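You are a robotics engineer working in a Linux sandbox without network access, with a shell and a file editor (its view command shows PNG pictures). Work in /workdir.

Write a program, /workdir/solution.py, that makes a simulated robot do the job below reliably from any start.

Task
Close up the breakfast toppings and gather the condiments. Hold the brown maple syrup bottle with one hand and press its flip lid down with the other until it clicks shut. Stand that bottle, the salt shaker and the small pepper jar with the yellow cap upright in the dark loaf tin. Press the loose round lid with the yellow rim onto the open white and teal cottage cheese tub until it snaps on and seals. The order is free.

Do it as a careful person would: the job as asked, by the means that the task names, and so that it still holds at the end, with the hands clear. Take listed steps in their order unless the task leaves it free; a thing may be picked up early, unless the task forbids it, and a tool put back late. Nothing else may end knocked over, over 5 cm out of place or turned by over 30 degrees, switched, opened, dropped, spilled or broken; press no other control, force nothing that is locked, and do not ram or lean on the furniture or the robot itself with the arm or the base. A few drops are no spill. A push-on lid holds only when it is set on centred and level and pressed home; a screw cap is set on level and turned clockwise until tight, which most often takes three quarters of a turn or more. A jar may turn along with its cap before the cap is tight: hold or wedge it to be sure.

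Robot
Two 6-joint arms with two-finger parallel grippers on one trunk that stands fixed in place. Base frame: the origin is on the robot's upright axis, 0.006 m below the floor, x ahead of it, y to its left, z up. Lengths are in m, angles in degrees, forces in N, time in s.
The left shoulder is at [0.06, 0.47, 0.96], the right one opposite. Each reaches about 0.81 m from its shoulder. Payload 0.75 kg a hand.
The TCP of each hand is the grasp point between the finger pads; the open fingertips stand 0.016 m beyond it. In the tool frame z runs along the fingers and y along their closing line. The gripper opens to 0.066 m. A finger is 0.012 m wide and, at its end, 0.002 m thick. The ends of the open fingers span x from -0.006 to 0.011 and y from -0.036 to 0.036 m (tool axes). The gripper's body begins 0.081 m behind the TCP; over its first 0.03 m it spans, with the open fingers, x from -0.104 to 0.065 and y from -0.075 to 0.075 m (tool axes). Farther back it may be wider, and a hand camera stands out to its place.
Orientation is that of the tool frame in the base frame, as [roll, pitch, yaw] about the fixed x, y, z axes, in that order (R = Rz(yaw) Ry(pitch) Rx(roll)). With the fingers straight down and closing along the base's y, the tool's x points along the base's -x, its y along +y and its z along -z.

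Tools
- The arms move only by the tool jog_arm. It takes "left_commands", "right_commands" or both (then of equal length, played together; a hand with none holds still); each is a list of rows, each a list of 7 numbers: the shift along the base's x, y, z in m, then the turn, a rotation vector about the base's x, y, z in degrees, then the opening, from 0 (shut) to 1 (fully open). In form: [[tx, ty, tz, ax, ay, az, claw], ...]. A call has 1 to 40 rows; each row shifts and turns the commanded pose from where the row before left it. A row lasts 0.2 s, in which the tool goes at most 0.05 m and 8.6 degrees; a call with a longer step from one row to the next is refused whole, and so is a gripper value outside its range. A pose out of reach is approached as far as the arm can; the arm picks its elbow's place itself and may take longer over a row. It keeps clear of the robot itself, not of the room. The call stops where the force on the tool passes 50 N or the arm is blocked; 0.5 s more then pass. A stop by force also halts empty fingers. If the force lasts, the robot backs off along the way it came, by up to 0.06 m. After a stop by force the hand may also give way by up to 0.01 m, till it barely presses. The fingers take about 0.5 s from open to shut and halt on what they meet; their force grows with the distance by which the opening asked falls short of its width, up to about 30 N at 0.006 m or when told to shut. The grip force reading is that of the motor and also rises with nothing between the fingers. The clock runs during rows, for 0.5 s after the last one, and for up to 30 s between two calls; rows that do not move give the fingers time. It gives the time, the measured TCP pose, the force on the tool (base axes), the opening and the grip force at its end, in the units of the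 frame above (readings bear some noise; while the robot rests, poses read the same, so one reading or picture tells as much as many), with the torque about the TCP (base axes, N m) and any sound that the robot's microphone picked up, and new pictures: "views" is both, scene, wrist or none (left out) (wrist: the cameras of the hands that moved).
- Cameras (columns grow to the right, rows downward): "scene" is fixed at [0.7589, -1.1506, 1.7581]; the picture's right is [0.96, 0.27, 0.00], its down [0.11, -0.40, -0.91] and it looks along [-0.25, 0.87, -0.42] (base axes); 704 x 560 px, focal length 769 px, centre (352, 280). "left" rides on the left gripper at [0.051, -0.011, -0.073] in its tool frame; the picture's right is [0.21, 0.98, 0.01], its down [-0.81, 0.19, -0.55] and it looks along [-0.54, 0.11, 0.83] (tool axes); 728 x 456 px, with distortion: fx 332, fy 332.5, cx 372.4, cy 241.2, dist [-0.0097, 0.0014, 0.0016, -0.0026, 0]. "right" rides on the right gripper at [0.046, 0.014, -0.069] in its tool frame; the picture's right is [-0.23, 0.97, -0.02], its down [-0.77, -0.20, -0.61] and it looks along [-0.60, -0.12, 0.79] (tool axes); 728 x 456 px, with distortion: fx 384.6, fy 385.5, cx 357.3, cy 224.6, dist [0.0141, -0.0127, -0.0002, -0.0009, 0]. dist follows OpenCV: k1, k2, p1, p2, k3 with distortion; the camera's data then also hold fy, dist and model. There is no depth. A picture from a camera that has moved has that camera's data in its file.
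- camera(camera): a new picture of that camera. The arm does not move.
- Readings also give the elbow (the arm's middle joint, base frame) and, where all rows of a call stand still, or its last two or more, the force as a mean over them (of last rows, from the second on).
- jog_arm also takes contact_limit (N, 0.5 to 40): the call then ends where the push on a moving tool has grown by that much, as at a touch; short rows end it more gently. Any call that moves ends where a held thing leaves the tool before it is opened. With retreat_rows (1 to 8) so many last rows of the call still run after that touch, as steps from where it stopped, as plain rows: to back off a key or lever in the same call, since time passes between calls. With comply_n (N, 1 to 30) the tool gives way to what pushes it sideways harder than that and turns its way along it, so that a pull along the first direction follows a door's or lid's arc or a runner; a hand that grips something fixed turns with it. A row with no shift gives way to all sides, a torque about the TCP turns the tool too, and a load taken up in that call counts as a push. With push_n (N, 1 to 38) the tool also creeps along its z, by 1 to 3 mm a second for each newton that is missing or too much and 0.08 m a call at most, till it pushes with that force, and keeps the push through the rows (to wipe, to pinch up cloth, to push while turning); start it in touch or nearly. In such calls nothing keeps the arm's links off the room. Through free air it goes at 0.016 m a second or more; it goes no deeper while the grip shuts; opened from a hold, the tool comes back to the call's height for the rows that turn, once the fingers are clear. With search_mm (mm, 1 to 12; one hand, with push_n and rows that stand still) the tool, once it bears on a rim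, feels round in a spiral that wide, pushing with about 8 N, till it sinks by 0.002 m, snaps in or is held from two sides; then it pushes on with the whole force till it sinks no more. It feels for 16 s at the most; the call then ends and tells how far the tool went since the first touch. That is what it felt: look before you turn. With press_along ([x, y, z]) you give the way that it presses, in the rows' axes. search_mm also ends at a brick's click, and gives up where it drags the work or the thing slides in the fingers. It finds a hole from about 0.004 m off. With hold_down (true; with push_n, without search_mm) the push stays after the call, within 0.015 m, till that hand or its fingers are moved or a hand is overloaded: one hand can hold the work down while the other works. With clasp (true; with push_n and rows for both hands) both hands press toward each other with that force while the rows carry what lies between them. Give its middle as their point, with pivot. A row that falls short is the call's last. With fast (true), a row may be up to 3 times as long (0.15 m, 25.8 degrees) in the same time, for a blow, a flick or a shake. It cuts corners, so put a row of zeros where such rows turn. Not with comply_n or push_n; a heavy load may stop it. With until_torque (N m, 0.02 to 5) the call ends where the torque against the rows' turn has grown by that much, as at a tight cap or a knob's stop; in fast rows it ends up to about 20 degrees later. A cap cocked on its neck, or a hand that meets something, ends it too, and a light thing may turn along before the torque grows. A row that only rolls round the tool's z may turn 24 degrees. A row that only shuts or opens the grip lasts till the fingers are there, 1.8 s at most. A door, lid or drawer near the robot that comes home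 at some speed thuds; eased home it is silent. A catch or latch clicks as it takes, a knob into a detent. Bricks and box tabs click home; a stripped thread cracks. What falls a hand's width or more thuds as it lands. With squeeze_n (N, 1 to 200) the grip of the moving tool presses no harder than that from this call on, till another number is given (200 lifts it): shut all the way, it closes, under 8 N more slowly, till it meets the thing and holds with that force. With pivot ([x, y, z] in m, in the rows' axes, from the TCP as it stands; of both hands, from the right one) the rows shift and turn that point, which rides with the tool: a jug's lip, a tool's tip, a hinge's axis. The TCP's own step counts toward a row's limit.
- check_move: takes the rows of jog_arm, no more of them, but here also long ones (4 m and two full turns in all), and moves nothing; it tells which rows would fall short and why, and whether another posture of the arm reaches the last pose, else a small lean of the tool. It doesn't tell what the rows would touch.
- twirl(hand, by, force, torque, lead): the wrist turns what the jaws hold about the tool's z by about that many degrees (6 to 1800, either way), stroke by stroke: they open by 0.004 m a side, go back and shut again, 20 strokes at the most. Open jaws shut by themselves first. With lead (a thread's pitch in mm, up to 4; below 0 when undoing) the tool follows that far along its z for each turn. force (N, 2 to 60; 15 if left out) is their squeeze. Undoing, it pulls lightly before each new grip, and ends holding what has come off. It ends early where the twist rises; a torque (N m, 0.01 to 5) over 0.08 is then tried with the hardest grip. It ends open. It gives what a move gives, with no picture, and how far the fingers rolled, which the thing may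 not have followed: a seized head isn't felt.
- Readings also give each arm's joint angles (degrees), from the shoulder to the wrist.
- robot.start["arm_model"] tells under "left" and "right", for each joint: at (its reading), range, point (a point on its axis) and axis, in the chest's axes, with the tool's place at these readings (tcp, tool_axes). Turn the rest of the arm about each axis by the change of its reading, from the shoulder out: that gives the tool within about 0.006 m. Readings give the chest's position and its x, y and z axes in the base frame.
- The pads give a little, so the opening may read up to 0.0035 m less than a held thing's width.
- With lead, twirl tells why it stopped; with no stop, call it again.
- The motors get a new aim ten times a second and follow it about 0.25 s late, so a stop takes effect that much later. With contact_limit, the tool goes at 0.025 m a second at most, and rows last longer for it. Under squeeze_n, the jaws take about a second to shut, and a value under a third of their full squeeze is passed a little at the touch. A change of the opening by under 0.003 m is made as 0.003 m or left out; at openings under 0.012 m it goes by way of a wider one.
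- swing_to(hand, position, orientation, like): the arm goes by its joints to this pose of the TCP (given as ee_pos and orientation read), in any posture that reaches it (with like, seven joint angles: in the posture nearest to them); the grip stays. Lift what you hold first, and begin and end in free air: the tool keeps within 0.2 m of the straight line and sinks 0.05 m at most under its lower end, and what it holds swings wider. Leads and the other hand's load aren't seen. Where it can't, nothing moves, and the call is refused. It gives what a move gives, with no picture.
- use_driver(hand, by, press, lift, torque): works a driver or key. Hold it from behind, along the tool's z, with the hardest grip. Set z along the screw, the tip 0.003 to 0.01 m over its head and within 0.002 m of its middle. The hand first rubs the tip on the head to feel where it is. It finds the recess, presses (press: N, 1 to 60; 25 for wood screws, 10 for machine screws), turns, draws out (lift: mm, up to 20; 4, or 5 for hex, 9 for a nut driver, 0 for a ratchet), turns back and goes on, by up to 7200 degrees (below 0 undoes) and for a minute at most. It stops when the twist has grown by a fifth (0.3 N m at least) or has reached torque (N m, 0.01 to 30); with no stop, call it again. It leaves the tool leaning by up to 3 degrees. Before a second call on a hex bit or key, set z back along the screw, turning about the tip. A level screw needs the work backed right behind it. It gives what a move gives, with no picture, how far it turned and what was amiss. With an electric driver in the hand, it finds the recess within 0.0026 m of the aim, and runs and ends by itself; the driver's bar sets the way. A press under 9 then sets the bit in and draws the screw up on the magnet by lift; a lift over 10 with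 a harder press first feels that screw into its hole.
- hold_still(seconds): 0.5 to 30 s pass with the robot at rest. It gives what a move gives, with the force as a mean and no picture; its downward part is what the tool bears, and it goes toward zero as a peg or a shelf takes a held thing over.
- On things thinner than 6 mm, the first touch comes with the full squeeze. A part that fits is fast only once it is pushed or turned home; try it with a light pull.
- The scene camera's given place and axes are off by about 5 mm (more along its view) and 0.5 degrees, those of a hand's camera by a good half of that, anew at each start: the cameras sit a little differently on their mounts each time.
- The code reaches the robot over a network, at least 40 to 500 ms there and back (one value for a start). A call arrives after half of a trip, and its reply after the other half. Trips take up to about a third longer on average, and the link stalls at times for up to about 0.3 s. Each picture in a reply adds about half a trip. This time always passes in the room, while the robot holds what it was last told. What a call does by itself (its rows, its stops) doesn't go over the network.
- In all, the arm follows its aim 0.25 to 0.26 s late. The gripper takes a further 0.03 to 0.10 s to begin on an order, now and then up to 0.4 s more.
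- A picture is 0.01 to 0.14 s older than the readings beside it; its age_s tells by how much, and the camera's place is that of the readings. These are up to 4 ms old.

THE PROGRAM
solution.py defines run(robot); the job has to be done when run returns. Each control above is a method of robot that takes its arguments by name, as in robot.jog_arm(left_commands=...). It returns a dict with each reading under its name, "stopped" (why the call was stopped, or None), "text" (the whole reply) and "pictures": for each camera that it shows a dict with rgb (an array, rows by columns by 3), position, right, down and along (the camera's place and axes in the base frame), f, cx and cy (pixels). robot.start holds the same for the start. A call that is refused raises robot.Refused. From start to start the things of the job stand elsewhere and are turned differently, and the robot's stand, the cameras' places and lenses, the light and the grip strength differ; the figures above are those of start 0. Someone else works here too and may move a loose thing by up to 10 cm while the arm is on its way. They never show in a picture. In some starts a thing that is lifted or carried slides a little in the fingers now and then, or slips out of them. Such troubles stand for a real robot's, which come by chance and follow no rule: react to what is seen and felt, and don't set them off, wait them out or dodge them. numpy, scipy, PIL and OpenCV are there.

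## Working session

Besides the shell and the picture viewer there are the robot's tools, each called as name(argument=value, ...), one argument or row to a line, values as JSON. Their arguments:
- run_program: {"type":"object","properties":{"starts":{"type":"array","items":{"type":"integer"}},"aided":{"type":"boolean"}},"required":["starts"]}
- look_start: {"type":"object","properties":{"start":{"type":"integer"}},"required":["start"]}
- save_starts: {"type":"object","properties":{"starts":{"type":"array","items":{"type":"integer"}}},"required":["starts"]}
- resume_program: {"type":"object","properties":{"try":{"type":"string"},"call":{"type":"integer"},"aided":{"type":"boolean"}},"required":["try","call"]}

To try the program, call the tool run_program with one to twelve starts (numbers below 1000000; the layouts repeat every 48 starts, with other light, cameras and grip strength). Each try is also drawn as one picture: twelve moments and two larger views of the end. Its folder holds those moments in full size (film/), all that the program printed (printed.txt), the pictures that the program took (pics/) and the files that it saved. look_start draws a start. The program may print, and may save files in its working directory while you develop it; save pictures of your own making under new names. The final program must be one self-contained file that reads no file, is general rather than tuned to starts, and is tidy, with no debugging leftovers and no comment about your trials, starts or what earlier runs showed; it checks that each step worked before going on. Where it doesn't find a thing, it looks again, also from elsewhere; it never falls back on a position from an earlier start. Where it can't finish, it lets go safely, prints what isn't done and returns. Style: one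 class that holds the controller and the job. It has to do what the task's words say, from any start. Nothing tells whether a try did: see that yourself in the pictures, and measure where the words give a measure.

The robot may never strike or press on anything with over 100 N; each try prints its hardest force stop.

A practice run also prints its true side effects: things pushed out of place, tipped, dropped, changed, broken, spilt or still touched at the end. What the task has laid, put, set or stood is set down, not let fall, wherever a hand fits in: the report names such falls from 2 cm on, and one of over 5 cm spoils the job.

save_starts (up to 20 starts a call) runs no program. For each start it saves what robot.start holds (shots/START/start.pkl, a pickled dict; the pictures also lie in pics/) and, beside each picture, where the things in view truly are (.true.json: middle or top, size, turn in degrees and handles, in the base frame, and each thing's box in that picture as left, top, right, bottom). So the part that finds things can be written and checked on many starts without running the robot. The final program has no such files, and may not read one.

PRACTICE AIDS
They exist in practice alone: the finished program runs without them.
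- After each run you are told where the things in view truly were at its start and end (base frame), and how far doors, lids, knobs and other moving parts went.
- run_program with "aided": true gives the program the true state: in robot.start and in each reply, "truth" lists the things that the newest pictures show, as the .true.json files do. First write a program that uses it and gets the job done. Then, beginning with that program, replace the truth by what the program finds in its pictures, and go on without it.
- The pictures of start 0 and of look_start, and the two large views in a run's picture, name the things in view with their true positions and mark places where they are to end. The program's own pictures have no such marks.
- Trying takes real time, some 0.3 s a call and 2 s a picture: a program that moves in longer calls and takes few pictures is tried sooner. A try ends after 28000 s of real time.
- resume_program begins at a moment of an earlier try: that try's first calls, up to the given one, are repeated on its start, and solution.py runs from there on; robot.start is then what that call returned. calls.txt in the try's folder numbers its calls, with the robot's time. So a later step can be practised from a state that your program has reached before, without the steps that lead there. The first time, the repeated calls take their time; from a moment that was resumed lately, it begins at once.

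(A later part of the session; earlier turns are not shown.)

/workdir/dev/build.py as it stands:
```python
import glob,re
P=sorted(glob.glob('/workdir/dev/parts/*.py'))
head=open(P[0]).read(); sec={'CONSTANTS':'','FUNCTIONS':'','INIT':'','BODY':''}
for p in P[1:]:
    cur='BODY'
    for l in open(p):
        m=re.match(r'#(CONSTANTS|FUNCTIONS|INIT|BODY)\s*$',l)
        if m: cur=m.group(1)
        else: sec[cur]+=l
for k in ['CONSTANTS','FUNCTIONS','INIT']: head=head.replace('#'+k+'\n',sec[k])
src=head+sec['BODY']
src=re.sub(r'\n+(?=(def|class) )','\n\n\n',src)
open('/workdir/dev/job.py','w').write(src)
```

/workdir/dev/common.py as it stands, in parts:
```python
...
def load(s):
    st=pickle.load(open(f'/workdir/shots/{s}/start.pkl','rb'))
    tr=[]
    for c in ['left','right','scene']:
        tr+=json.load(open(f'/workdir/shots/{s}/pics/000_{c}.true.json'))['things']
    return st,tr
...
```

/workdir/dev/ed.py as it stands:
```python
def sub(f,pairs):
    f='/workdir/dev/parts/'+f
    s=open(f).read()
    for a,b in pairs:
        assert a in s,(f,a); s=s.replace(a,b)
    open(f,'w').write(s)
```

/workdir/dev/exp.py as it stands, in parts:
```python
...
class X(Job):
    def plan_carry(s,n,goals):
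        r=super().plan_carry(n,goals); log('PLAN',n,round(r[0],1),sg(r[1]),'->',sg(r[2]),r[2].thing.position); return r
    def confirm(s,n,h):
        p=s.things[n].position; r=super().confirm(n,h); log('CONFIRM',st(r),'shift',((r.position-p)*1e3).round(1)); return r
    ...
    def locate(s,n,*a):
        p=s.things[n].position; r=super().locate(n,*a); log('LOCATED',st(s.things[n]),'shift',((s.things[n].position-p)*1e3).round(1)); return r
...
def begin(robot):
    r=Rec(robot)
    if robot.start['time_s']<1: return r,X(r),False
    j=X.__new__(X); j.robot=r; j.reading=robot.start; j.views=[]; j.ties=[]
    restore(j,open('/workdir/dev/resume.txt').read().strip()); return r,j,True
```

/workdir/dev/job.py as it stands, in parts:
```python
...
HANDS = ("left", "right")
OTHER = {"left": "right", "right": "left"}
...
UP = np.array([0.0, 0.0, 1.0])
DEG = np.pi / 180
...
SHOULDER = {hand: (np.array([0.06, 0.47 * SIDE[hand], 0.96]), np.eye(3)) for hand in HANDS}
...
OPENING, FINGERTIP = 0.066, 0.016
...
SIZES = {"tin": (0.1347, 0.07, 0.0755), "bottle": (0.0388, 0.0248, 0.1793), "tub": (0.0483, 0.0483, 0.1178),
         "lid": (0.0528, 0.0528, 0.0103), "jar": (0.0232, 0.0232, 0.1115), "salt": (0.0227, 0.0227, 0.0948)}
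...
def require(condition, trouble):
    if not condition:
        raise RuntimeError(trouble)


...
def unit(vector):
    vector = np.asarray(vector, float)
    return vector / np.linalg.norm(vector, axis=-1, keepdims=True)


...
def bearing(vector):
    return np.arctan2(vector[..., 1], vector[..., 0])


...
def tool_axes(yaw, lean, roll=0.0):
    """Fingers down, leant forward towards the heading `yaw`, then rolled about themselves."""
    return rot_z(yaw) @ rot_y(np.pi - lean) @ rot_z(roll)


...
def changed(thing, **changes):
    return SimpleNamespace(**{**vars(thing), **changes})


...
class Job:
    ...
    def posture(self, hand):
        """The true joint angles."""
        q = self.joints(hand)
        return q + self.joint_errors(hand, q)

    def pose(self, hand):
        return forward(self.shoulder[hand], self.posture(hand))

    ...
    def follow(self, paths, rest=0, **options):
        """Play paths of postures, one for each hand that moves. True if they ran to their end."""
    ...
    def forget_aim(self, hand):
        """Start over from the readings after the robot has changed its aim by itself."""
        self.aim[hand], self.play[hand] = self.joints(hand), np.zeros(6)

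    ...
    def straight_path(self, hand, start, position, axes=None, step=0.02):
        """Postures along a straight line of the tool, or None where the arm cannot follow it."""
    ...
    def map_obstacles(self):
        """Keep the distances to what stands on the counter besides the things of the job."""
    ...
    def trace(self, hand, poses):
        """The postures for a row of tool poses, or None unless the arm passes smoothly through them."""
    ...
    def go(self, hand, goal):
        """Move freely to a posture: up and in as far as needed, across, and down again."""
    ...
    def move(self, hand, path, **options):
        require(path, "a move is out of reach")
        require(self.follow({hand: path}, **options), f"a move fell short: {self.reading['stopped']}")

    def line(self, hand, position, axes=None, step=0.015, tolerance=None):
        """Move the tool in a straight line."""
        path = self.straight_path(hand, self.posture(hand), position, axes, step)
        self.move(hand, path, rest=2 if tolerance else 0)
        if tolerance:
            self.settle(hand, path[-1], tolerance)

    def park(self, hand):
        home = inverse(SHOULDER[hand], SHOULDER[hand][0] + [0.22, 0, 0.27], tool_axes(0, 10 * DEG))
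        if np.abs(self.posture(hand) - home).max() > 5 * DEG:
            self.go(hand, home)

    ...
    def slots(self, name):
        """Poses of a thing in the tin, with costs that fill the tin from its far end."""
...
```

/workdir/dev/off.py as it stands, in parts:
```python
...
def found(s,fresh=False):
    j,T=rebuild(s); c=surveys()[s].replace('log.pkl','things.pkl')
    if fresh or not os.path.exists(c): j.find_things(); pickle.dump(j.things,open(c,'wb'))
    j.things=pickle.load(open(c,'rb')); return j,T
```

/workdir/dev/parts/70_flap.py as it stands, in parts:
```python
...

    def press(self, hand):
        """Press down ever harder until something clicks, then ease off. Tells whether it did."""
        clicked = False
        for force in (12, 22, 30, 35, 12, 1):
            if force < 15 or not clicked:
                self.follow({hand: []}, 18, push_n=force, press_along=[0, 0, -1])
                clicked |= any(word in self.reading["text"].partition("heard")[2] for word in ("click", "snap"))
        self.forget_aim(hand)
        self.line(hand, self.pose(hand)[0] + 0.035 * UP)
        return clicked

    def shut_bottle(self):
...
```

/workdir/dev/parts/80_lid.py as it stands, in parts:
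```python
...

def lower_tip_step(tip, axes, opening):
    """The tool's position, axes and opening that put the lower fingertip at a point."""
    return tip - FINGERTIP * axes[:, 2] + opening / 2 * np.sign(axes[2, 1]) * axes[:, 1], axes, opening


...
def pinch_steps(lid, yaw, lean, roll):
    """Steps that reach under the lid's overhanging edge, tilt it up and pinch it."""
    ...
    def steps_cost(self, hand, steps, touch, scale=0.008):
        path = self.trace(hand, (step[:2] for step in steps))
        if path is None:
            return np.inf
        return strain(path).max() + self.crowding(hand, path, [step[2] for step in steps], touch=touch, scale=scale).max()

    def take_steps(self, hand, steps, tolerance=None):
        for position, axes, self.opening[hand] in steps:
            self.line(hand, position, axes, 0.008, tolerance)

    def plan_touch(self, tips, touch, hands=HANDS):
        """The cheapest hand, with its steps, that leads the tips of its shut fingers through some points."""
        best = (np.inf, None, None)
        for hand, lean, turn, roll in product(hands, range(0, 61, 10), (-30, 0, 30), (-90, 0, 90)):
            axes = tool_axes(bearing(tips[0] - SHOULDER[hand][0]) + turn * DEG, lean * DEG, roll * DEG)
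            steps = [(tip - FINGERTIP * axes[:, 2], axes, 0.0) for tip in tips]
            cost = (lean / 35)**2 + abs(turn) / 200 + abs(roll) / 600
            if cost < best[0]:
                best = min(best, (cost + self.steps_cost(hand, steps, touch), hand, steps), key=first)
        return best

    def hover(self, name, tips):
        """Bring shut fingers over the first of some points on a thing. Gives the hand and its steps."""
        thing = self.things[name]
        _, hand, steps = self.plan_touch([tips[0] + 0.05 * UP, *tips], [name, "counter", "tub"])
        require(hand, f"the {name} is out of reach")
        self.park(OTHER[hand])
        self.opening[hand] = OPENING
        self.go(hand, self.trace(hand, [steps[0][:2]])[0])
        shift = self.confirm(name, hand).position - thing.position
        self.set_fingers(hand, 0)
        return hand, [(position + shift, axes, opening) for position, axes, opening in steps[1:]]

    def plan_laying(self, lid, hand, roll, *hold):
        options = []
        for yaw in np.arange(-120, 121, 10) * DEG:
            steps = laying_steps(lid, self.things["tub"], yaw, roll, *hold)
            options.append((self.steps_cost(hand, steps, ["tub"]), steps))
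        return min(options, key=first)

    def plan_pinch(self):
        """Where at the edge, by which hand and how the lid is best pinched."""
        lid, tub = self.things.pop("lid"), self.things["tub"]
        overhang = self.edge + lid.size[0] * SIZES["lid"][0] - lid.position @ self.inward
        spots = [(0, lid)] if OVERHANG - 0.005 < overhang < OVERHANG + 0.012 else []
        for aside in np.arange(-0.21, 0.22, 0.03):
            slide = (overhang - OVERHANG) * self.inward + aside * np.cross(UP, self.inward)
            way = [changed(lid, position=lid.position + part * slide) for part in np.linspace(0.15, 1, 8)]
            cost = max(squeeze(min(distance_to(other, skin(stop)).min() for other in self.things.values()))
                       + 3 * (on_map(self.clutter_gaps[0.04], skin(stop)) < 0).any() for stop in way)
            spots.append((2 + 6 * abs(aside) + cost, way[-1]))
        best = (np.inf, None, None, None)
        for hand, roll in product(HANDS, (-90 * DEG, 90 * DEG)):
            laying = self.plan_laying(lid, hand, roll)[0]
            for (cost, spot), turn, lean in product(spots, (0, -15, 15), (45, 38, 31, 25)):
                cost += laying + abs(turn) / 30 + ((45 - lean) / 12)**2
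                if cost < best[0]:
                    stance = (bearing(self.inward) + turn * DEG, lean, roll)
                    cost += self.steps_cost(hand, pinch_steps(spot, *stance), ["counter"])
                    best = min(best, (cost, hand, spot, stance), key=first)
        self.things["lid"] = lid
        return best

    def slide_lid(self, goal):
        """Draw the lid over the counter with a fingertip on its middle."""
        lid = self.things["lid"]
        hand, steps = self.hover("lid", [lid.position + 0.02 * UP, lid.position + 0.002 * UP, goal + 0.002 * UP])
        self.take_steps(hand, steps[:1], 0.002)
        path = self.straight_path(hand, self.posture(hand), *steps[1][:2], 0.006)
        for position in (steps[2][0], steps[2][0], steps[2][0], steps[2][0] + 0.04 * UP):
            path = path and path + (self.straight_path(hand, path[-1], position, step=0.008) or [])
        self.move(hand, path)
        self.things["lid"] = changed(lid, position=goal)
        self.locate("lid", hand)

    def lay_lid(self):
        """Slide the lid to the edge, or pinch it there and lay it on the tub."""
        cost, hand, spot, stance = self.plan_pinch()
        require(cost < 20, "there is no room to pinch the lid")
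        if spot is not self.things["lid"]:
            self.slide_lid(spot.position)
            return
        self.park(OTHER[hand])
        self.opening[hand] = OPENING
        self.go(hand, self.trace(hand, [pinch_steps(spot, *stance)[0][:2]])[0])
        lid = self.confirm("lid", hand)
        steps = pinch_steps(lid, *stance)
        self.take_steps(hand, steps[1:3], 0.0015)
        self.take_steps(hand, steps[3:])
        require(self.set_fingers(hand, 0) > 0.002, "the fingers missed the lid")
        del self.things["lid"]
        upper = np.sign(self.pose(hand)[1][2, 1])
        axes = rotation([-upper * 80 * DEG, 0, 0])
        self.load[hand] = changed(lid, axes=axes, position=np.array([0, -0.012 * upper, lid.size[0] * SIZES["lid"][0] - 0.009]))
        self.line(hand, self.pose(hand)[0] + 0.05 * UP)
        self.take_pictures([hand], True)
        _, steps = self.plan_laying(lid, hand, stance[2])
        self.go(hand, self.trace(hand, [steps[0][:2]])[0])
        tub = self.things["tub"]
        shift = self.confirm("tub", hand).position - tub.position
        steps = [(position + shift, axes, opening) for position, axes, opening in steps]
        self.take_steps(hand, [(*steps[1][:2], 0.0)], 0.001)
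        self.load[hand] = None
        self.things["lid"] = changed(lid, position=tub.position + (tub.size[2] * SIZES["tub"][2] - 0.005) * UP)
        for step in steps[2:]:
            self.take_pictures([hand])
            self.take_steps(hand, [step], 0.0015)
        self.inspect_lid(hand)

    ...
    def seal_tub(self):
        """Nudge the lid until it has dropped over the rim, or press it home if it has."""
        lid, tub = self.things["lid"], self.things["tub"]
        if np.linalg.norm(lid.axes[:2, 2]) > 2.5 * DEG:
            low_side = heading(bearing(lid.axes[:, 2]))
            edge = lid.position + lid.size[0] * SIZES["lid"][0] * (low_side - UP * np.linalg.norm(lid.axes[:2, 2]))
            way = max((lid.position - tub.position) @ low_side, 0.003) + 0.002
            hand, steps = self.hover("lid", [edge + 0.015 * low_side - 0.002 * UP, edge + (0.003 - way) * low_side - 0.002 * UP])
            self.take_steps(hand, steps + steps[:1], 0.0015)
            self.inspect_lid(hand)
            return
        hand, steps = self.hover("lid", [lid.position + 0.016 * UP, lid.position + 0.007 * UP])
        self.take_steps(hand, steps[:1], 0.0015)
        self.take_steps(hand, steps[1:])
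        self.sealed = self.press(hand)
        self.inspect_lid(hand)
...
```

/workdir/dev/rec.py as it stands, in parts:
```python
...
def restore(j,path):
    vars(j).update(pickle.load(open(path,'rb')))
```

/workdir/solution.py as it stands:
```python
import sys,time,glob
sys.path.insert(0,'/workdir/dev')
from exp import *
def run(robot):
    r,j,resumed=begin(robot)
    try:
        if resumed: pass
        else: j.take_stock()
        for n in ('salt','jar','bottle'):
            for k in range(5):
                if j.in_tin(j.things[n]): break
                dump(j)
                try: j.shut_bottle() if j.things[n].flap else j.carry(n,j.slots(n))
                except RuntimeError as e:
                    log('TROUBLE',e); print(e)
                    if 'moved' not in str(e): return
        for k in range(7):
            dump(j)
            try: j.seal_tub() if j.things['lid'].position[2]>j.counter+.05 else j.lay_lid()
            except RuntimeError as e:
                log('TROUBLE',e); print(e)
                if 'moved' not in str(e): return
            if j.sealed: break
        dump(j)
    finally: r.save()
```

```bash
cd /workdir/runs && head -3 024_start6/calls.txt | cut -c1-200; sed -n 66,70p 024_start6/calls.txt | cut -c1-150; wc -l 024_start6/calls.txt; ls 024_start6; sed -n 1,100p 024_start6/dev.txt | cut -c1-170 | grep -v 'take_pictures'
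```

```text
1 1.3 s jog_arm
2 4.0 s jog_arm
3 5.0 s jog_arm
66 188.3 s jog_arm
67 189.3 s jog_arm
68 198.1 s jog_arm
69 199.1 s jog_arm
70 201.3 s jog_arm
214 024_start6/calls.txt
calls.txt
dev.txt
film
film.png
log.pkl
pics
printed.txt
s0.pkl
s107.pkl
s119.pkl
s128.pkl
s137.pkl
s147.pkl
s21.pkl
s48.pkl
s67.pkl
s81.pkl
s94.pkl
solution.py
STATE at call 0 cpu 0
PLAN bottle 2.8 l h0.169 l45 r0 c0.0 q[-64.   6.  90.  45.  79. -88.] -> l h0.169 l45 r0 c0.1 q[-45.  25.  62. -39.  68.  62.] [ 0.3746 -0.0154  0.9088]
  #1 198.1 carry/grasp/go l20 [0.3369, 0.149, 1.1146] F[0.3, -1.5, 6.6] w0.0661 0.1  
CONFIRM bottle [0.376  0.1639 0.9088] yaw-84 tilt0.0 fit0.59/0.67 s0.6 shift [3.6 2.8 0. ]
  #3 201.3 carry/grasp/line l4 [0.3493, 0.1531, 1.1055] F[-0.5, -2.7, 5.1] w0.0592 0.0  
  #4 203.2 carry/grasp/line l5 [0.37, 0.1598, 1.0857] F[-0.9, -3.2, 6.4] w0.0592 0.1  
  #5 204.8 carry/grasp/set_fingers l3 [0.3703, 0.1597, 1.0857] F[-1.3, -3.3, 7.9] w0.0388 26.0  
  #6 206.4 shut_bottle/carry/line l4 [0.3711, 0.1582, 1.1124] F[-0.7, 1.7, -10.8] w0.0388 26.4  
      TRUE maple flavor bottle [0.372, 0.162, 1.024] by [ 0. -2. 26.] tilt 1 yaw -84.0 
  #7 216.8 shut_bottle/carry/go l40 [0.2958, 0.0761, 1.2309] F[1.0, -1.3, 4.3] w0.0388 26.3  
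      TRUE maple flavor bottle [0.294, 0.075, 1.153] by [-78. -87. 129.] tilt 1 yaw 160.0 
  #8 219.2 shut_bottle/carry/go l8 [0.3774, -0.0059, 1.0994] F[-14.9, 15.9, -11.4] w0.0388 25.6  
      TRUE maple flavor bottle [0.378, -0.006, 1.022] by [  84.  -81. -131.] tilt 1 yaw 159.0 
  #9 220.7 shut_bottle/carry/settle l3 [0.3745, -0.0105, 1.1043] F[-13.1, 12.0, -9.3] w0.0388 26.3  
      TRUE maple flavor bottle [0.374, -0.013, 1.027] by [-4. -7.  5.] tilt 2 yaw 159.0 
  #10 222.1 shut_bottle/carry/settle l3 [0.3747, -0.011, 1.1046] F[-17.5, 15.7, -12.9] w0.0388 25.4  
  #11 223.5 shut_bottle/carry/settle l3 [0.375, -0.01, 1.101] F[-12.2, 12.9, -12.4] w0.0388 25.5  
      TRUE maple flavor bottle [0.375, -0.01, 1.024] by [ 1.  3. -4.] tilt 1 yaw 159.0 
  #13 226.6 shut_bottle/carry/line l4 [0.3735, -0.0093, 1.0819] F[21.5, -19.3, 3.8] w0.0388 25.5  
      TRUE maple flavor bottle [0.373, -0.009, 1.005] by [ -2.   1. -19.] tilt 1 yaw 159.0 
  #14 228.0 carry/line/settle l3 [0.3729, -0.0113, 1.0871] F[1.6, -1.2, -12.5] w0.0388 26.3  
      TRUE maple flavor bottle [0.373, -0.011, 1.01] by [ 0. -2.  5.] tilt 1 yaw 159.0 
  #15 229.6 shut_bottle/carry/line l4 [0.3706, -0.0102, 1.0752] F[18.4, -18.7, 4.1] w0.0388 25.9  
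      TRUE maple flavor bottle [0.371, -0.01, 0.998] by [ -2.   1. -12.] tilt 1 yaw 159.0 
  #16 231.5 carry/release/set_fingers l3 [0.3694, -0.0098, 1.0799] F[8.2, -8.7, -1.6] w0.0567 0.0  
  #17 233.1 carry/release/line l4 [0.3756, 0.0164, 1.1107] F[2.2, -3.7, -7.3] w0.0567 0.0  
  #18 237.4 locate/look_at/go l17 [0.3338, 0.068, 1.1292] F[-11.2, 16.8, -13.4] w0.0658 0.0  
  #20 244.5 locate/look_at/go l24 [0.2692, -0.0173, 1.1198] F[-4.4, 17.6, -9.5] w0.0658 0.1  
LOCATED bottle [ 0.3712 -0.0129  0.9088] yaw160 tilt0.0 fit0.66/0.67 s2.4 shift [-3.3  2.5  0. ]
STATE at call 21 cpu 7
  #22 255.4 shut_bottle/grasp/go l40 [0.2936, 0.0637, 1.1183] F[-1.4, 9.0, -1.8] w0.0658 0.0  
  #23 257.3 shut_bottle/grasp/go l5 [0.3021, 0.0074, 1.0357] F[-2.0, 13.0, 0.8] w0.0658 0.0  
CONFIRM bottle [ 0.3706 -0.0117  0.9088] yaw160 tilt0.0 fit0.60/0.67 s0.5 shift [-0.6  1.1  0. ]
  #25 260.6 shut_bottle/grasp/line l3 [0.3054, 0.0002, 1.0347] F[-2.8, 9.8, 1.8] w0.0658 0.0  
  #26 262.0 grasp/line/settle l3 [0.3084, 0.0014, 1.0346] F[-2.2, 10.4, 0.5] w0.0658 0.2  
  #27 264.4 shut_bottle/grasp/line l8 [0.3572, -0.0152, 1.0129] F[-5.8, 12.9, 0.5] w0.0658 0.1  
  #28 265.9 grasp/line/settle l3 [0.3576, -0.0164, 1.0145] F[-2.1, 14.3, -0.2] w0.0658 0.1  
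  #29 267.3 grasp/line/settle l3 [0.3576, -0.017, 1.0155] F[-2.9, 13.6, 0.8] w0.0658 0.1  
  #30 268.9 shut_bottle/grasp/set_fingers l3 [0.3576, -0.0168, 1.0165] F[-0.7, 7.2, 2.0] w0.0473 26.2  
  #31 273.6 _run_code/shut_bottle/go r18 [0.3404, -0.0883, 1.1384] F[-9.8, -11.1, -9.5] w0.0301 0.0  
CONFIRM bottle [ 0.3725 -0.0125  0.9088] yaw160 tilt0.0 fit0.35/0.67 s0.5 shift [ 1.9 -0.7  0. ]
  #33 277.3 _run_code/shut_bottle/set_fingers r3 [0.3404, -0.0882, 1.1385] F[-6.5, -7.0, -5.1] w0.0 20.1  
  #34 279.6 _run_code/shut_bottle/line r7 [0.3411, -0.0915, 1.0969] F[12.9, 13.0, 6.9] w0.0 20.4  
  #35 281.2 _run_code/shut_bottle/line r4 [0.3515, -0.073, 1.1055] F[-10.0, -11.5, -7.8] w0.0 20.7  
  #36 282.9 _run_code/shut_bottle/line r4 [0.3549, -0.0549, 1.1191] F[-10.7, -13.8, -10.1] w0.0 20.4  
      TRUE maple flavor bottle flip lid [0.36, -0.036, 1.105] by [2. 4. 2.] tilt None yaw None 103.9
  #37 284.5 _run_code/shut_bottle/line r4 [0.3616, -0.0388, 1.1298] F[-11.4, -14.0, -10.5] w0.0 20.3  
      TRUE maple flavor bottle flip lid [0.365, -0.023, 1.106] by [ 5. 13.  1.] tilt None yaw None 62.1
  #38 285.9 _run_code/shut_bottle/line r3 [0.3679, -0.0254, 1.128] F[-11.4, -14.7, -10.6] w0.0 20.3  
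      TRUE maple flavor bottle flip lid [0.368, -0.016, 1.102] by [ 3.  7. -4.] tilt None yaw None 37.5
  #39 287.4 _run_code/shut_bottle/line r2 [0.37, -0.0144, 1.1228] F[-5.8, -8.7, -2.8] w0.0 20.5  
      TRUE maple flavor bottle flip lid [0.37, -0.011, 1.094] by [ 2.  5. -8.] tilt None yaw None 13.2
  #40 288.6 _run_code/shut_bottle/line r2 [0.3715, -0.0124, 1.1185] F[10.0, 10.8, 18.4] w0.0 21.1  
      TRUE maple flavor bottle flip lid [0.371, -0.009, 1.091] by [ 1.  2. -3.] tilt None yaw None 3.3
  #41 293.0 _run_code/shut_bottle/press r18 [0.3714, -0.013, 1.1168] F[9.5, 11.3, 22.7] w0.0 20.6  ['heard: click']
      TRUE maple flavor bottle flip lid [0.371, -0.009, 1.09] by [ 0.  0. -1.] tilt None yaw None -0.0
  #42 297.5 _run_code/shut_bottle/press r18 [0.3713, -0.0132, 1.1168] F[9.1, 10.6, 23.6] w0.0 20.6  
  #43 301.9 _run_code/shut_bottle/press r18 [0.3708, -0.0138, 1.1167] F[7.5, 7.0, 18.1] w0.0 20.1  
  #44 303.3 shut_bottle/press/line r3 [0.371, -0.0119, 1.1289] F[-13.1, -17.2, -11.8] w0.0 20.3  
  #46 309.8 shut_bottle/park/go r20 [0.2748, -0.4588, 1.2317] F[10.1, 0.9, 11.3] w0.0 20.7  
  #47 311.4 shut_bottle/release/set_fingers l3 [0.3576, -0.0171, 1.0162] F[-2.0, 9.3, -0.1] w0.0655 0.0  
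  #48 313.6 shut_bottle/release/line l7 [0.2992, 0.0026, 1.0395] F[3.6, -16.1, -2.6] w0.0655 0.0  
STATE at call 48 cpu 8
PLAN bottle 1.8 l h0.169 l45 r0 c0.1 q[-63.  16.  77.  22.  47. -33.] -> l h0.169 l45 r0 c0.2 q[-18.  20.  70.  -9.  46.  13.] [0.6254 0.2609 0.9137]
  #49 322.3 carry/grasp/go l37 [0.3456, 0.0128, 1.1066] F[0.0, -1.9, 6.9] w0.0655 0.2  
CONFIRM bottle [ 0.3737 -0.0147  0.9088] yaw160 tilt0.0 fit0.44/0.67 s0.6 shift [ 1.2 -2.2  0. ]
  #51 325.6 carry/grasp/line l3 [0.3518, 0.0013, 1.1035] F[-8.1, 14.4, -5.7] w0.0584 0.1  
  #52 327.6 carry/grasp/line l6 [0.3675, -0.013, 1.0814] F[-8.7, 14.2, -4.5] w0.0584 0.1  
  #53 329.2 carry/grasp/set_fingers l3 [0.3682, -0.0138, 1.0815] F[-8.5, 17.1, -1.0] w0.0416 26.0  
  #54 330.9 _run_code/carry/line l4 [0.3693, -0.0117, 1.1054] F[-0.4, 3.8, -11.8] w0.0416 26.1  
      TRUE maple flavor bottle [0.371, -0.01, 1.021] by [ 1.  2. 23.] tilt 1 yaw 159.0 
  #55 337.3 _run_code/carry/go l27 [0.6187, 0.2631, 1.1759] F[-24.9, 9.3, -19.9] w0.0413 25.8  
      TRUE maple flavor bottle [0.621, 0.264, 1.095] by [250. 274.  74.] tilt 1 yaw 171.0 
  #57 341.3 _run_code/carry/line l9 [0.6202, 0.2613, 1.0862] F[24.8, -8.7, 3.7] w0.0413 25.7  
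      TRUE maple flavor bottle [0.621, 0.264, 1.006] by [  0.   0. -89.] tilt 1 yaw 171.0 
  #58 342.8 carry/line/settle l3 [0.618, 0.2595, 1.0955] F[3.3, -1.8, -10.9] w0.0413 25.9  
      TRUE maple flavor bottle [0.619, 0.262, 1.015] by [-2. -2.  9.] tilt 1 yaw 170.0 
  #59 344.2 carry/line/settle l3 [0.6186, 0.2605, 1.098] F[0.2, -1.3, -12.5] w0.0413 25.8  
      TRUE maple flavor bottle [0.62, 0.263, 1.017] by [1. 1. 2.] tilt 1 yaw 170.0 
  #60 345.6 carry/line/settle l3 [0.619, 0.2637, 1.0986] F[1.4, 0.6, -11.4] w0.0413 25.6  
      TRUE maple flavor bottle [0.62, 0.267, 1.018] by [0. 4. 1.] tilt 2 yaw 171.0 
  #61 347.5 _run_code/carry/line l5 [0.6164, 0.2622, 1.0827] F[22.4, -7.5, 5.0] w0.0413 25.9  
      TRUE maple flavor bottle [0.619, 0.264, 1.002] by [ -1.  -3. -16.] tilt 1 yaw 171.0 
  #62 349.1 carry/release/set_fingers l3 [0.6157, 0.2604, 1.0869] F[21.1, -8.6, 5.1] w0.0595 0.1  
  #63 350.7 carry/release/line l4 [0.5923, 0.2735, 1.1185] F[17.8, -6.6, 4.9] w0.0595 0.1  
  #64 356.5 locate/look_at/go l24 [0.539, 0.3302, 1.1127] F[-14.6, -1.4, -6.8] w0.0661 0.1  
  #66 362.1 locate/look_at/go l16 [0.5396, 0.2174, 1.1283] F[-12.6, 10.1, -6.8] w0.0661 0.1  
LOCATED bottle [0.6207 0.2638 0.9137] yaw-5 tilt0.0 fit0.46/0.67 s2.4 shift [-4.7  2.9  0. ]
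STATE at call 67 cpu 10
```

```bash
cd /workdir/dev && python - <<'EOF'
s=open('exp.py').read()
s=s.replace("""    restore(j,open('/workdir/dev/resume.txt').read().strip()); return r,j,True""","""    p=open('/workdir/dev/resume.txt').read().strip(); restore(j,p); r.L=r.L*(1+int(p.split('/s')[-1][:-4])); return r,j,True""")
open('exp.py','w').write(s)
from ed import sub
sub('80_lid.py',[
('''        hand, steps = self.hover("lid", [lid.position + 0.02 * UP, lid.position + 0.002 * UP, goal + 0.002 * UP])
        self.take_steps(hand, steps[:1], 0.002)
        path = self.straight_path(hand, self.posture(hand), *steps[1][:2], 0.006)
        for position in (steps[2][0], steps[2][0], steps[2][0], steps[2][0] + 0.04 * UP):
            path = path and path + (self.straight_path(hand, path[-1], position, step=0.008) or [])
        self.move(hand, path)
''','''        hand, steps = self.hover("lid", [lid.position + 0.018 * UP, lid.position + 0.007 * UP, goal + 0.007 * UP])
        self.take_steps(hand, steps[:1], 0.002)
        self.take_steps(hand, steps[1:2])
        self.push(hand, 4, rest=8)
        self.push(hand, 4, steps[2][0] - self.pose(hand)[0])
        self.ease_off(hand)
''')])
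sub('70_flap.py',[
('''    def press(self, hand):
        """Press down ever harder until something clicks, then ease off. Tells whether it did."""
        clicked = False
        for force in (12, 22, 30, 35, 12, 1):
            if force < 15 or not clicked:
                self.follow({hand: []}, 18, push_n=force, press_along=[0, 0, -1])
                clicked |= any(word in self.reading["text"].partition("heard")[2] for word in ("click", "snap"))
        self.forget_aim(hand)
        self.line(hand, self.pose(hand)[0] + 0.035 * UP)
        return clicked
''','''    def push(self, hand, force, shift=(0, 0), rest=3):
        """Bear down with shut fingers while they make a level shift. Tells whether something clicked."""
        count = int(np.ceil(np.hypot(*shift[:2]) / 0.008))
        rows = [[float(shift[0] / count), float(shift[1] / count), 0, 0, 0, 0, 0] for _ in range(count)] + [[0] * 7] * rest
        self.reading = self.robot.jog_arm(**{hand + "_commands": rows[:40]}, push_n=force, press_along=[0, 0, -1])
        self.forget_aim(hand)
        return any(word in self.reading["text"].partition("heard")[2] for word in ("click", "snap"))

    def ease_off(self, hand):
        """Relax the arm before it rises, so that the fingertips drag nothing along."""
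        self.push(hand, 1, rest=18)
        self.line(hand, self.pose(hand)[0] + 0.05 * UP)

    def press(self, hand):
        """Press down ever harder until something clicks. Tells whether it did."""
        clicked = any(self.push(hand, force, rest=18) for force in (12, 22, 30, 35))
        self.push(hand, 12, rest=12)
        self.ease_off(hand)
        return clicked
''')])
EOF
python build.py; cp ../runs/024_start6/s67.pkl ../runs/024_start6/s134.pkl; echo /workdir/runs/024_start6/s134.pkl > resume.txt; sed -i 's/for k in range(7)/for k in range(5)/' ../solution.py
```

```text
(no output)
```

resume_program(
  try="024_start6",
  call=134,
  aided=true,
)

```text
start 6: the program ran to its end; ended at 588 s after 82 calls; force stops 0; side effects: none; picture: runs/025_start6/film.png
truly, at the start (base frame, m): maple flavor bottle middle [0.372, 0.163, 0.998], turned -84.0 degrees; maple flavor bottle flip lid middle [0.404, 0.167, 1.103], turned to 115.8 degrees (shut 0.0, open 150.0); spice jar middle [0.461, -0.031, 0.963], turned 51.0 degrees; salt shaker middle [0.446, 0.223, 0.953], turned -54.0 degrees; dairy tub middle [0.586, -0.138, 0.968], turned -178.0 degrees; flour ramekin middle [0.484, -0.484, 0.934], turned -72.0 degrees; pastry blender middle [0.476, -0.721, 0.925], turned -92.0 degrees; rolling pin middle [0.536, 0.695, 0.938], turned -81.0 degrees; lid middle [0.444, -0.179, 0.915], turned -93.0 degrees; cereal bowl middle [0.637, -0.35, 0.945], turned -95.0 degrees; teaspoon middle [0.604, -0.587, 0.917], turned -5.0 degrees
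truly, at the end (base frame, m): maple flavor bottle middle [0.619, 0.265, 1.002], turned 171.0 degrees; maple flavor bottle flip lid middle [0.619, 0.266, 1.094], turned to -0.0 degrees (shut 0.0, open 150.0); loaf tin top [0.602, 0.196, 0.914], turned -108.0 degrees; spice jar middle [0.603, 0.207, 0.967], turned 23.0 degrees; salt shaker middle [0.586, 0.139, 0.958], turned -1.0 degrees; dairy tub middle [0.586, -0.138, 0.968], turned -178.0 degrees; lid middle [0.387, -0.171, 0.915], turned -85.0 degrees; cereal bowl middle [0.637, -0.35, 0.945], turned -95.0 degrees; flour ramekin middle [0.484, -0.484, 0.934], turned -72.0 degrees; lid middle [0.603, 0.207, 1.014], turned 23.0 degrees; loaf tin middle [0.602, 0.196, 0.947], turned -108.0 degrees; island middle drawer middle [0.572, 0.096, 0.764], slid to 0.0 (shut 0.0, open 0.42); rolling pin middle [0.536, 0.695, 0.938], turned -81.0 degrees
truly, parts that move: maple flavor bottle flip lid turns from 0 (shut) to 150 (open) degrees: 115.8 at the start, -0 to 115.9 on the way, -0 at the end; island middle drawer slides from 0 (shut) to 420 (open) mm: 0 at the start, 0 to 0 on the way, 0 at the end; island right drawer slides from 0 (shut) to 420 (open) mm: 0 at the start, 0 to 0 on the way, 0 at the end
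```

```bash
cd /workdir/runs && grep -v 'look_at' 025_start6/dev.txt | cut -c1-330 | head -40; grep -l . 0{06,07,08,09,10}_start1/solution.py | xargs grep -n -i "slide\|drag" | head -20
```

```text
STATE at call 134 cpu 0
PINCHPLAN 2.1 right [ 0.3403 -0.1779  0.9088] [ -2.35  45.   -90.  ]
  #135 368.1 hover/park/go l19 [0.2821, 0.4749, 1.2351] F[8.6, -1.7, 10.3] w0.0661 0.1  
  #136 372.6 slide_lid/hover/go r16 [0.4432, -0.1775, 0.9848] F[-15.9, -10.5, -5.1] w0.0655 0.1  
  #137 373.6 confirm/confirm/take_pictures r1 [0.4433, -0.1774, 0.9847] F[-15.1, -10.1, -5.0] w0.0655 0.1  
CONFIRM lid [ 0.4441 -0.1832  0.9088] yaw0 tilt0.0 fit0.70/0.78 s0.7 shift [-1.5 -0.9  0. ]
  #138 376.0 slide_lid/hover/set_fingers r3 [0.4434, -0.1775, 0.9847] F[-10.9, -7.4, -2.6] w0.0 17.8  
  #139 378.5 slide_lid/take_steps/line r8 [0.4413, -0.1838, 0.9445] F[0.2, 1.2, 5.2] w0.0 18.1  
  #140 379.9 take_steps/line/settle r3 [0.4409, -0.1837, 0.944] F[3.9, 1.8, 6.2] w0.0 18.0  
  #141 381.3 take_steps/line/settle r3 [0.4398, -0.1824, 0.944] F[1.6, 0.0, 6.4] w0.0 18.2  
  #142 382.7 slide_lid/take_steps/line r2 [0.4404, -0.1819, 0.9387] F[7.4, 2.8, 17.3] w0.0 18.2  
  #143 385.2 lay_lid/slide_lid/push r8 [0.4403, -0.1819, 0.9388] F[5.3, 1.9, 15.1] w0.0 18.2  
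  #144 389.4 lay_lid/slide_lid/push r17 [0.3396, -0.1797, 0.9285] F[12.8, 4.2, 12.9] w0.0 18.2  
      TRUE tublid [0.436, -0.173, 0.915] by [-8.  6.  0.] tilt 0 yaw -86.0 
  #145 393.9 slide_lid/ease_off/push r18 [0.3396, -0.1797, 0.9285] F[12.7, 3.1, 9.7] w0.0 17.9  
  #146 395.5 slide_lid/ease_off/line r4 [0.3315, -0.1768, 0.9685] F[0.2, -0.6, -9.5] w0.0 18.0  
LOCATED lid [ 0.4377 -0.1763  0.9088] yaw0 tilt0.0 fit0.79/0.78 s5.7 shift [97.4  1.6  0. ]
STATE at call 154 cpu 3
PINCHPLAN 2.1 right [ 0.3405 -0.1723  0.9088] [ -2.35  45.   -90.  ]
  #155 426.9 slide_lid/hover/go r31 [0.4307, -0.1723, 0.9925] F[3.1, 0.8, 5.9] w0.0658 0.0  
  #156 428.0 confirm/confirm/take_pictures r1 [0.4307, -0.1722, 0.9924] F[3.3, -0.2, 7.0] w0.0658 0.1  
CONFIRM lid [ 0.4367 -0.1767  0.9088] yaw0 tilt0.0 fit0.71/0.78 s0.8 shift [-1.  -0.5  0. ]
  #157 430.4 slide_lid/hover/set_fingers r3 [0.4309, -0.1721, 0.9924] F[2.1, 0.9, 6.4] w0.0 19.9  
  #158 432.8 slide_lid/take_steps/line r8 [0.4316, -0.1764, 0.945] F[1.4, 1.4, 5.8] w0.0 20.3  
  #159 434.0 slide_lid/take_steps/line r2 [0.4333, -0.1767, 0.9389] F[6.3, 2.5, 17.0] w0.0 20.4  
  #160 436.5 lay_lid/slide_lid/push r8 [0.4332, -0.1766, 0.9389] F[5.3, 2.4, 16.3] w0.0 19.9  
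  #161 440.5 lay_lid/slide_lid/push r16 [0.3391, -0.174, 0.9287] F[11.4, 6.2, 9.8] w0.0 20.0  
      TRUE tublid [0.428, -0.171, 0.915] by [-8.  2.  0.] tilt 0 yaw -83.0 
  #162 444.9 slide_lid/ease_off/push r18 [0.3391, -0.174, 0.9287] F[10.5, 3.9, 7.1] w0.0 20.2  
  #163 446.6 slide_lid/ease_off/line r4 [0.3347, -0.1709, 0.9726] F[-0.5, 0.2, -9.9] w0.0 19.7  
LOCATED lid [ 0.4293 -0.1743  0.9088] yaw0 tilt0.0 fit0.80/0.78 s5.3 shift [88.7 -2.   0. ]
STATE at call 171 cpu 4
PINCHPLAN 2.1 right [ 0.3406 -0.1707  0.9088] [ -2.35  45.   -90.  ]
  #172 471.4 slide_lid/hover/go r25 [0.419, -0.1782, 0.9907] F[2.5, 0.7, 7.0] w0.0658 0.0  
  #173 472.4 confirm/confirm/take_pictures r1 [0.419, -0.1782, 0.9907] F[2.8, 0.4, 7.0] w0.0658 0.1  
CONFIRM lid [ 0.4286 -0.175   0.9088] yaw0 tilt0.0 fit0.71/0.78 s0.9 shift [-0.7 -0.7  0. ]
  #174 474.8 slide_lid/hover/set_fingers r3 [0.4177, -0.1783, 0.988] F[4.1, 2.1, 6.5] w0.0 19.7  
  #175 477.3 slide_lid/take_steps/line r8 [0.4249, -0.1751, 0.9473] F[3.2, 1.3, 7.0] w0.0 19.1  
  #176 478.7 take_steps/line/settle r3 [0.4247, -0.1736, 0.9446] F[3.0, 0.7, 6.1] w0.0 19.3  
  #177 479.9 slide_lid/take_steps/line r2 [0.4242, -0.174, 0.9387] F[1.0, 0.3, 15.4] w0.0 19.0  
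```

```bash
cd /workdir/dev && python - <<'EOF'
from ed import sub
s=open('parts/80_lid.py').read()
a=s.index('    def plan_touch'); b=s.index('    def plan_laying')
s=s[:a]+'''    def cheapest(self, options, touch):
        """The best of some options, each made of a cost of its own, a hand and its steps."""
        best = (np.inf, None, None)
        for cost, hand, steps in sorted(options, key=first):
            if cost < best[0]:
                best = min(best, (cost + self.steps_cost(hand, steps, touch), hand, steps), key=first)
        return best

    def plan_touch(self, tips):
        """How the tips of shut fingers are best led from above through some points on the lid."""
        options = []
        for hand, lean, turn, roll in product(HANDS, range(0, 61, 10), (-30, 0, 30), (-90, 0, 90)):
            axes = tool_axes(bearing(tips[0] - SHOULDER[hand][0]) + turn * DEG, lean * DEG, roll * DEG)
            options.append(((lean / 35)**2 + abs(turn) / 200 + abs(roll) / 600, hand,
                            [(tip - FINGERTIP * axes[:, 2], axes, 0.0) for tip in (tips[0] + 0.05 * UP, *tips)]))
        return self.cheapest(options, ["lid", "tub"])

    def hover(self, name, hand, steps):
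        """Go to the first of some steps on a thing, and give the others as they fit it from there."""
        require(hand, f"the {name} is out of reach")
        thing = self.things[name]
        self.park(OTHER[hand])
        self.opening[hand] = 0 if self.load[hand] else OPENING
        self.go(hand, self.trace(hand, [steps[0][:2]])[0])
        shift = self.confirm(name, hand).position - thing.position
        return [(position + shift, axes, opening) for position, axes, opening in steps[1:]]

    def plan_slide(self, lid, goal):
        return self.cheapest([((lean / 45)**2, hand, sliding_steps(lid, goal, lean * DEG, roll))
                              for hand, lean, roll in product(HANDS, range(-40, 41, 10), (0, np.pi))], ["counter", "lid"])

'''+s[b:]
a=s.index('    def slide_lid'); b=s.index('    def lay_lid')
s=s[:a]+'''    def slide_lid(self, goal):
        """Shove the lid over the counter with both fingertips."""
        lid = self.things["lid"]
        _, hand, steps = self.plan_slide(lid, goal)
        steps = self.hover("lid", hand, steps)
        self.take_steps(hand, steps[:1], 0.003)
        self.take_steps(hand, steps[1:2])
        self.push(hand, 1, rest=6)
        self.push(hand, 1, steps[-1][0] - self.pose(hand)[0])
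        self.push(hand, 1, 0.012 * unit(lid.position - goal))
        self.line(hand, self.pose(hand)[0] + 0.05 * UP)
        self.things["lid"] = changed(lid, position=goal)
        self.locate("lid", hand)

'''+s[b:]
open('parts/80_lid.py','w').write(s)
sub('80_lid.py',[
('''def lower_tip_step''','''def sliding_steps(lid, goal, lean, roll):
    """Steps that set the open fingertips down behind the lid and shove it to a goal."""
    back = unit(lid.position - goal)
    axes = tool_axes(bearing(back), lean, roll)
    behind = np.sqrt((lid.size[0] * SIZES["lid"][0])**2 - (OPENING / 2)**2) + 0.0085 + 0.0015 * np.cos(roll) + 0.005 * np.tan(abs(lean))
    start, end = lid.position + (behind + 0.012) * back, goal + behind * back
    return [(tip - FINGERTIP * axes[:, 2], axes, OPENING)
            for tip in (start + 0.07 * UP, start + 0.02 * UP, *np.linspace(start, end, 4) + 0.002 * UP)]


def lower_tip_step'''),
('''            spots.append((2 + 6 * abs(aside) + cost, way[-1]))
''','''            if cost < 6:
                spots.append((2 + 6 * abs(aside) + cost + self.plan_slide(lid, way[-1].position)[0], way[-1]))
'''),
('''        self.park(OTHER[hand])
        self.opening[hand] = OPENING
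        self.go(hand, self.trace(hand, [pinch_steps(spot, *stance)[0][:2]])[0])
        lid = self.confirm("lid", hand)
        steps = pinch_steps(lid, *stance)
        self.take_steps(hand, steps[1:3], 0.0015)
        self.take_steps(hand, steps[3:])
''','''        steps = self.hover("lid", hand, pinch_steps(spot, *stance))
        self.take_steps(hand, steps[:2], 0.0015)
        self.take_steps(hand, steps[2:])
'''),
('''        del self.things["lid"]
''','''        lid = self.things.pop("lid")
'''),
('''        _, steps = self.plan_laying(lid, hand, stance[2])
        self.go(hand, self.trace(hand, [steps[0][:2]])[0])
        tub = self.things["tub"]
        shift = self.confirm("tub", hand).position - tub.position
        steps = [(position + shift, axes, opening) for position, axes, opening in steps]
''','''        steps = self.hover("tub", hand, self.plan_laying(lid, hand, stance[2])[1])
        tub = self.things["tub"]
'''),
('''            hand, steps = self.hover("lid", [edge + 0.015 * low_side - 0.002 * UP, edge + (0.003 - way) * low_side - 0.002 * UP])
''','''            _, hand, steps = self.plan_touch([edge + 0.015 * low_side - 0.002 * UP, edge + (0.003 - way) * low_side - 0.002 * UP])
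            steps = self.hover("lid", hand, steps)
'''),
('''        hand, steps = self.hover("lid", [lid.position + 0.016 * UP, lid.position + 0.007 * UP])
''','''        _, hand, steps = self.plan_touch([lid.position + 0.018 * UP, lid.position + 0.007 * UP])
        steps = self.hover("lid", hand, steps)
''')])
sub('70_flap.py',[('''        rows = [[float(shift[0] / count), float(shift[1] / count), 0, 0, 0, 0, 0] for _ in range(count)] + [[0] * 7] * rest
''','''        steps = [(float(shift[0] / count), float(shift[1] / count)) for _ in range(count)] + [(0, 0)] * rest
        rows = [[x, y, 0, 0, 0, 0, self.opening[hand] / OPENING] for x, y in steps]
'''),('Bear down with shut fingers','Bear down with the fingertips')])
EOF
python build.py; cat > pl.py <<'EOF'
from off import *
cv2.setNumThreads(1)
for s in map(int,sys.argv[1:]):
    j,T=found(s); j.map_obstacles(); o=[f'{s}']
    for n in ('salt','jar','bottle'):
        j.things[n].flap=0; j.things[n]=j.plan_carry(n,j.slots(n))[2].thing
    t=time.time(); c,h,spot,st=j.plan_pinch(); tub=j.things['tub']; lid=j.things['lid']
    sl=j.plan_slide(lid,spot.position) if h else None
    print(s,round(c,1),h,h and (spot.position-lid.position).round(3),h and (round(st[0]/DEG),st[1],round(st[2]/DEG)),'lay',h and round(j.plan_laying(spot,h,st[2])[0],1),'slide',h and (round(sl[0],1),sl[1],round(np.arccos(-sl[2][0][1][2,2])/DEG)),'d tub',round(np.linalg.norm(tub.position-lid.position),3),round(time.time()-t),flush=True)
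EOF
export OMP_NUM_THREADS=1 OPENBLAS_NUM_THREADS=1; (python pl.py 0 3 6 9 12 13 & python pl.py 22 30 33 36 37 46; wait) 2>&1 | sed 's/np.float64//g'
```

```text
0 2.2 left [-0.074  0.005  0.   ] (-4, 45, 90) lay 0.0 slide ((0.1), 'left', 10) d tub 0.178 0
22 67.5 left [-0.088  0.21   0.   ] (0, 25, 90) lay 0.0 slide ((0.6), 'right', 10) d tub 0.143 1
3 2.6 right [-0.041  0.003  0.   ] (-4, 45, -90) lay 0.0 slide ((0.5), 'right', 20) d tub 0.222 0
30 8.6 right [0.064 0.216 0.   ] (-53, 45, -90) lay 0.0 slide ((4.0), 'right', 20) d tub 0.286 0
6 2.6 right [-0.105  0.004  0.   ] (-2, 45, -90) lay 0.1 slide ((0.4), 'right', 20) d tub 0.149 0
33 2.5 left [-0.065 -0.032  0.   ] (2, 45, 90) lay 0.0 slide ((0.0), 'left', 0) d tub 0.313 0
9 7.0 right [-0.026  0.097  0.   ] (-53, 38, -90) lay 0.1 slide ((2.3), 'right', 0) d tub 0.198 0
36 10.8 right [-0.054  0.053  0.   ] (-44, 45, 90) lay 0.0 slide ((4.3), 'right', 20) d tub 0.156 1
12 23.4 right [-0.095 -0.001  0.   ] (-15, 25, -90) lay 0.0 slide ((3.9), 'right', 20) d tub 0.115 1
37 15.4 right [-0.053 -0.153  0.   ] (-12, 25, -90) lay 0.0 slide ((0.2), 'right', 10) d tub 0.243 1
13 101.3 right [-0.067 -0.211  0.   ] (-14, 25, -90) lay 0.0 slide ((4.1), 'right', 0) d tub 0.12 1
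46 7.3 right [-0.017  0.03   0.   ] (-1, 31, -90) lay 0.0 slide ((0.5), 'right', 20) d tub 0.134 1
```

resume_program(
  try="024_start6",
  call=134,
  aided=true,
)

```text
start 6: the program ran to its end; ended at 513 s after 61 calls; force stops 0; side effects: none; picture: runs/026_start6/film.png
truly, at the start (base frame, m): maple flavor bottle middle [0.372, 0.163, 0.998], turned -84.0 degrees; maple flavor bottle flip lid middle [0.404, 0.167, 1.103], turned to 115.8 degrees (shut 0.0, open 150.0); spice jar middle [0.461, -0.031, 0.963], turned 51.0 degrees; salt shaker middle [0.446, 0.223, 0.953], turned -54.0 degrees; dairy tub middle [0.586, -0.138, 0.968], turned -178.0 degrees; flour ramekin middle [0.484, -0.484, 0.934], turned -72.0 degrees; pastry blender middle [0.476, -0.721, 0.925], turned -92.0 degrees; rolling pin middle [0.536, 0.695, 0.938], turned -81.0 degrees; lid middle [0.444, -0.179, 0.915], turned -93.0 degrees; cereal bowl middle [0.637, -0.35, 0.945], turned -95.0 degrees; teaspoon middle [0.604, -0.587, 0.917], turned -5.0 degrees
truly, at the end (base frame, m): maple flavor bottle middle [0.619, 0.265, 1.002], turned 171.0 degrees; maple flavor bottle flip lid middle [0.619, 0.266, 1.094], turned to -0.0 degrees (shut 0.0, open 150.0); loaf tin top [0.602, 0.196, 0.914], turned -108.0 degrees; spice jar middle [0.603, 0.207, 0.967], turned 23.0 degrees; salt shaker middle [0.586, 0.139, 0.958], turned -1.0 degrees; dairy tub middle [0.586, -0.138, 0.968], turned -178.0 degrees; lid middle [0.347, -0.179, 0.915], turned -91.0 degrees; cereal bowl middle [0.637, -0.35, 0.945], turned -95.0 degrees; lid middle [0.603, 0.207, 1.014], turned 23.0 degrees; island middle drawer middle [0.572, 0.096, 0.764], slid to 0.0 (shut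 0.0, open 0.42); loaf tin middle [0.602, 0.196, 0.947], turned -108.0 degrees; flour ramekin middle [0.484, -0.484, 0.934], turned -72.0 degrees; rolling pin middle [0.536, 0.695, 0.938], turned -81.0 degrees
truly, parts that move: maple flavor bottle flip lid turns from 0 (shut) to 150 (open) degrees: 115.8 at the start, -0 to 115.8 on the way, -0 at the end; island middle drawer slides from 0 (shut) to 420 (open) mm: 0 at the start, 0 to 0 on the way, 0 at the end; island right drawer slides from 0 (shut) to 420 (open) mm: 0 at the start, 0 to 0 on the way, 0 at the end
```

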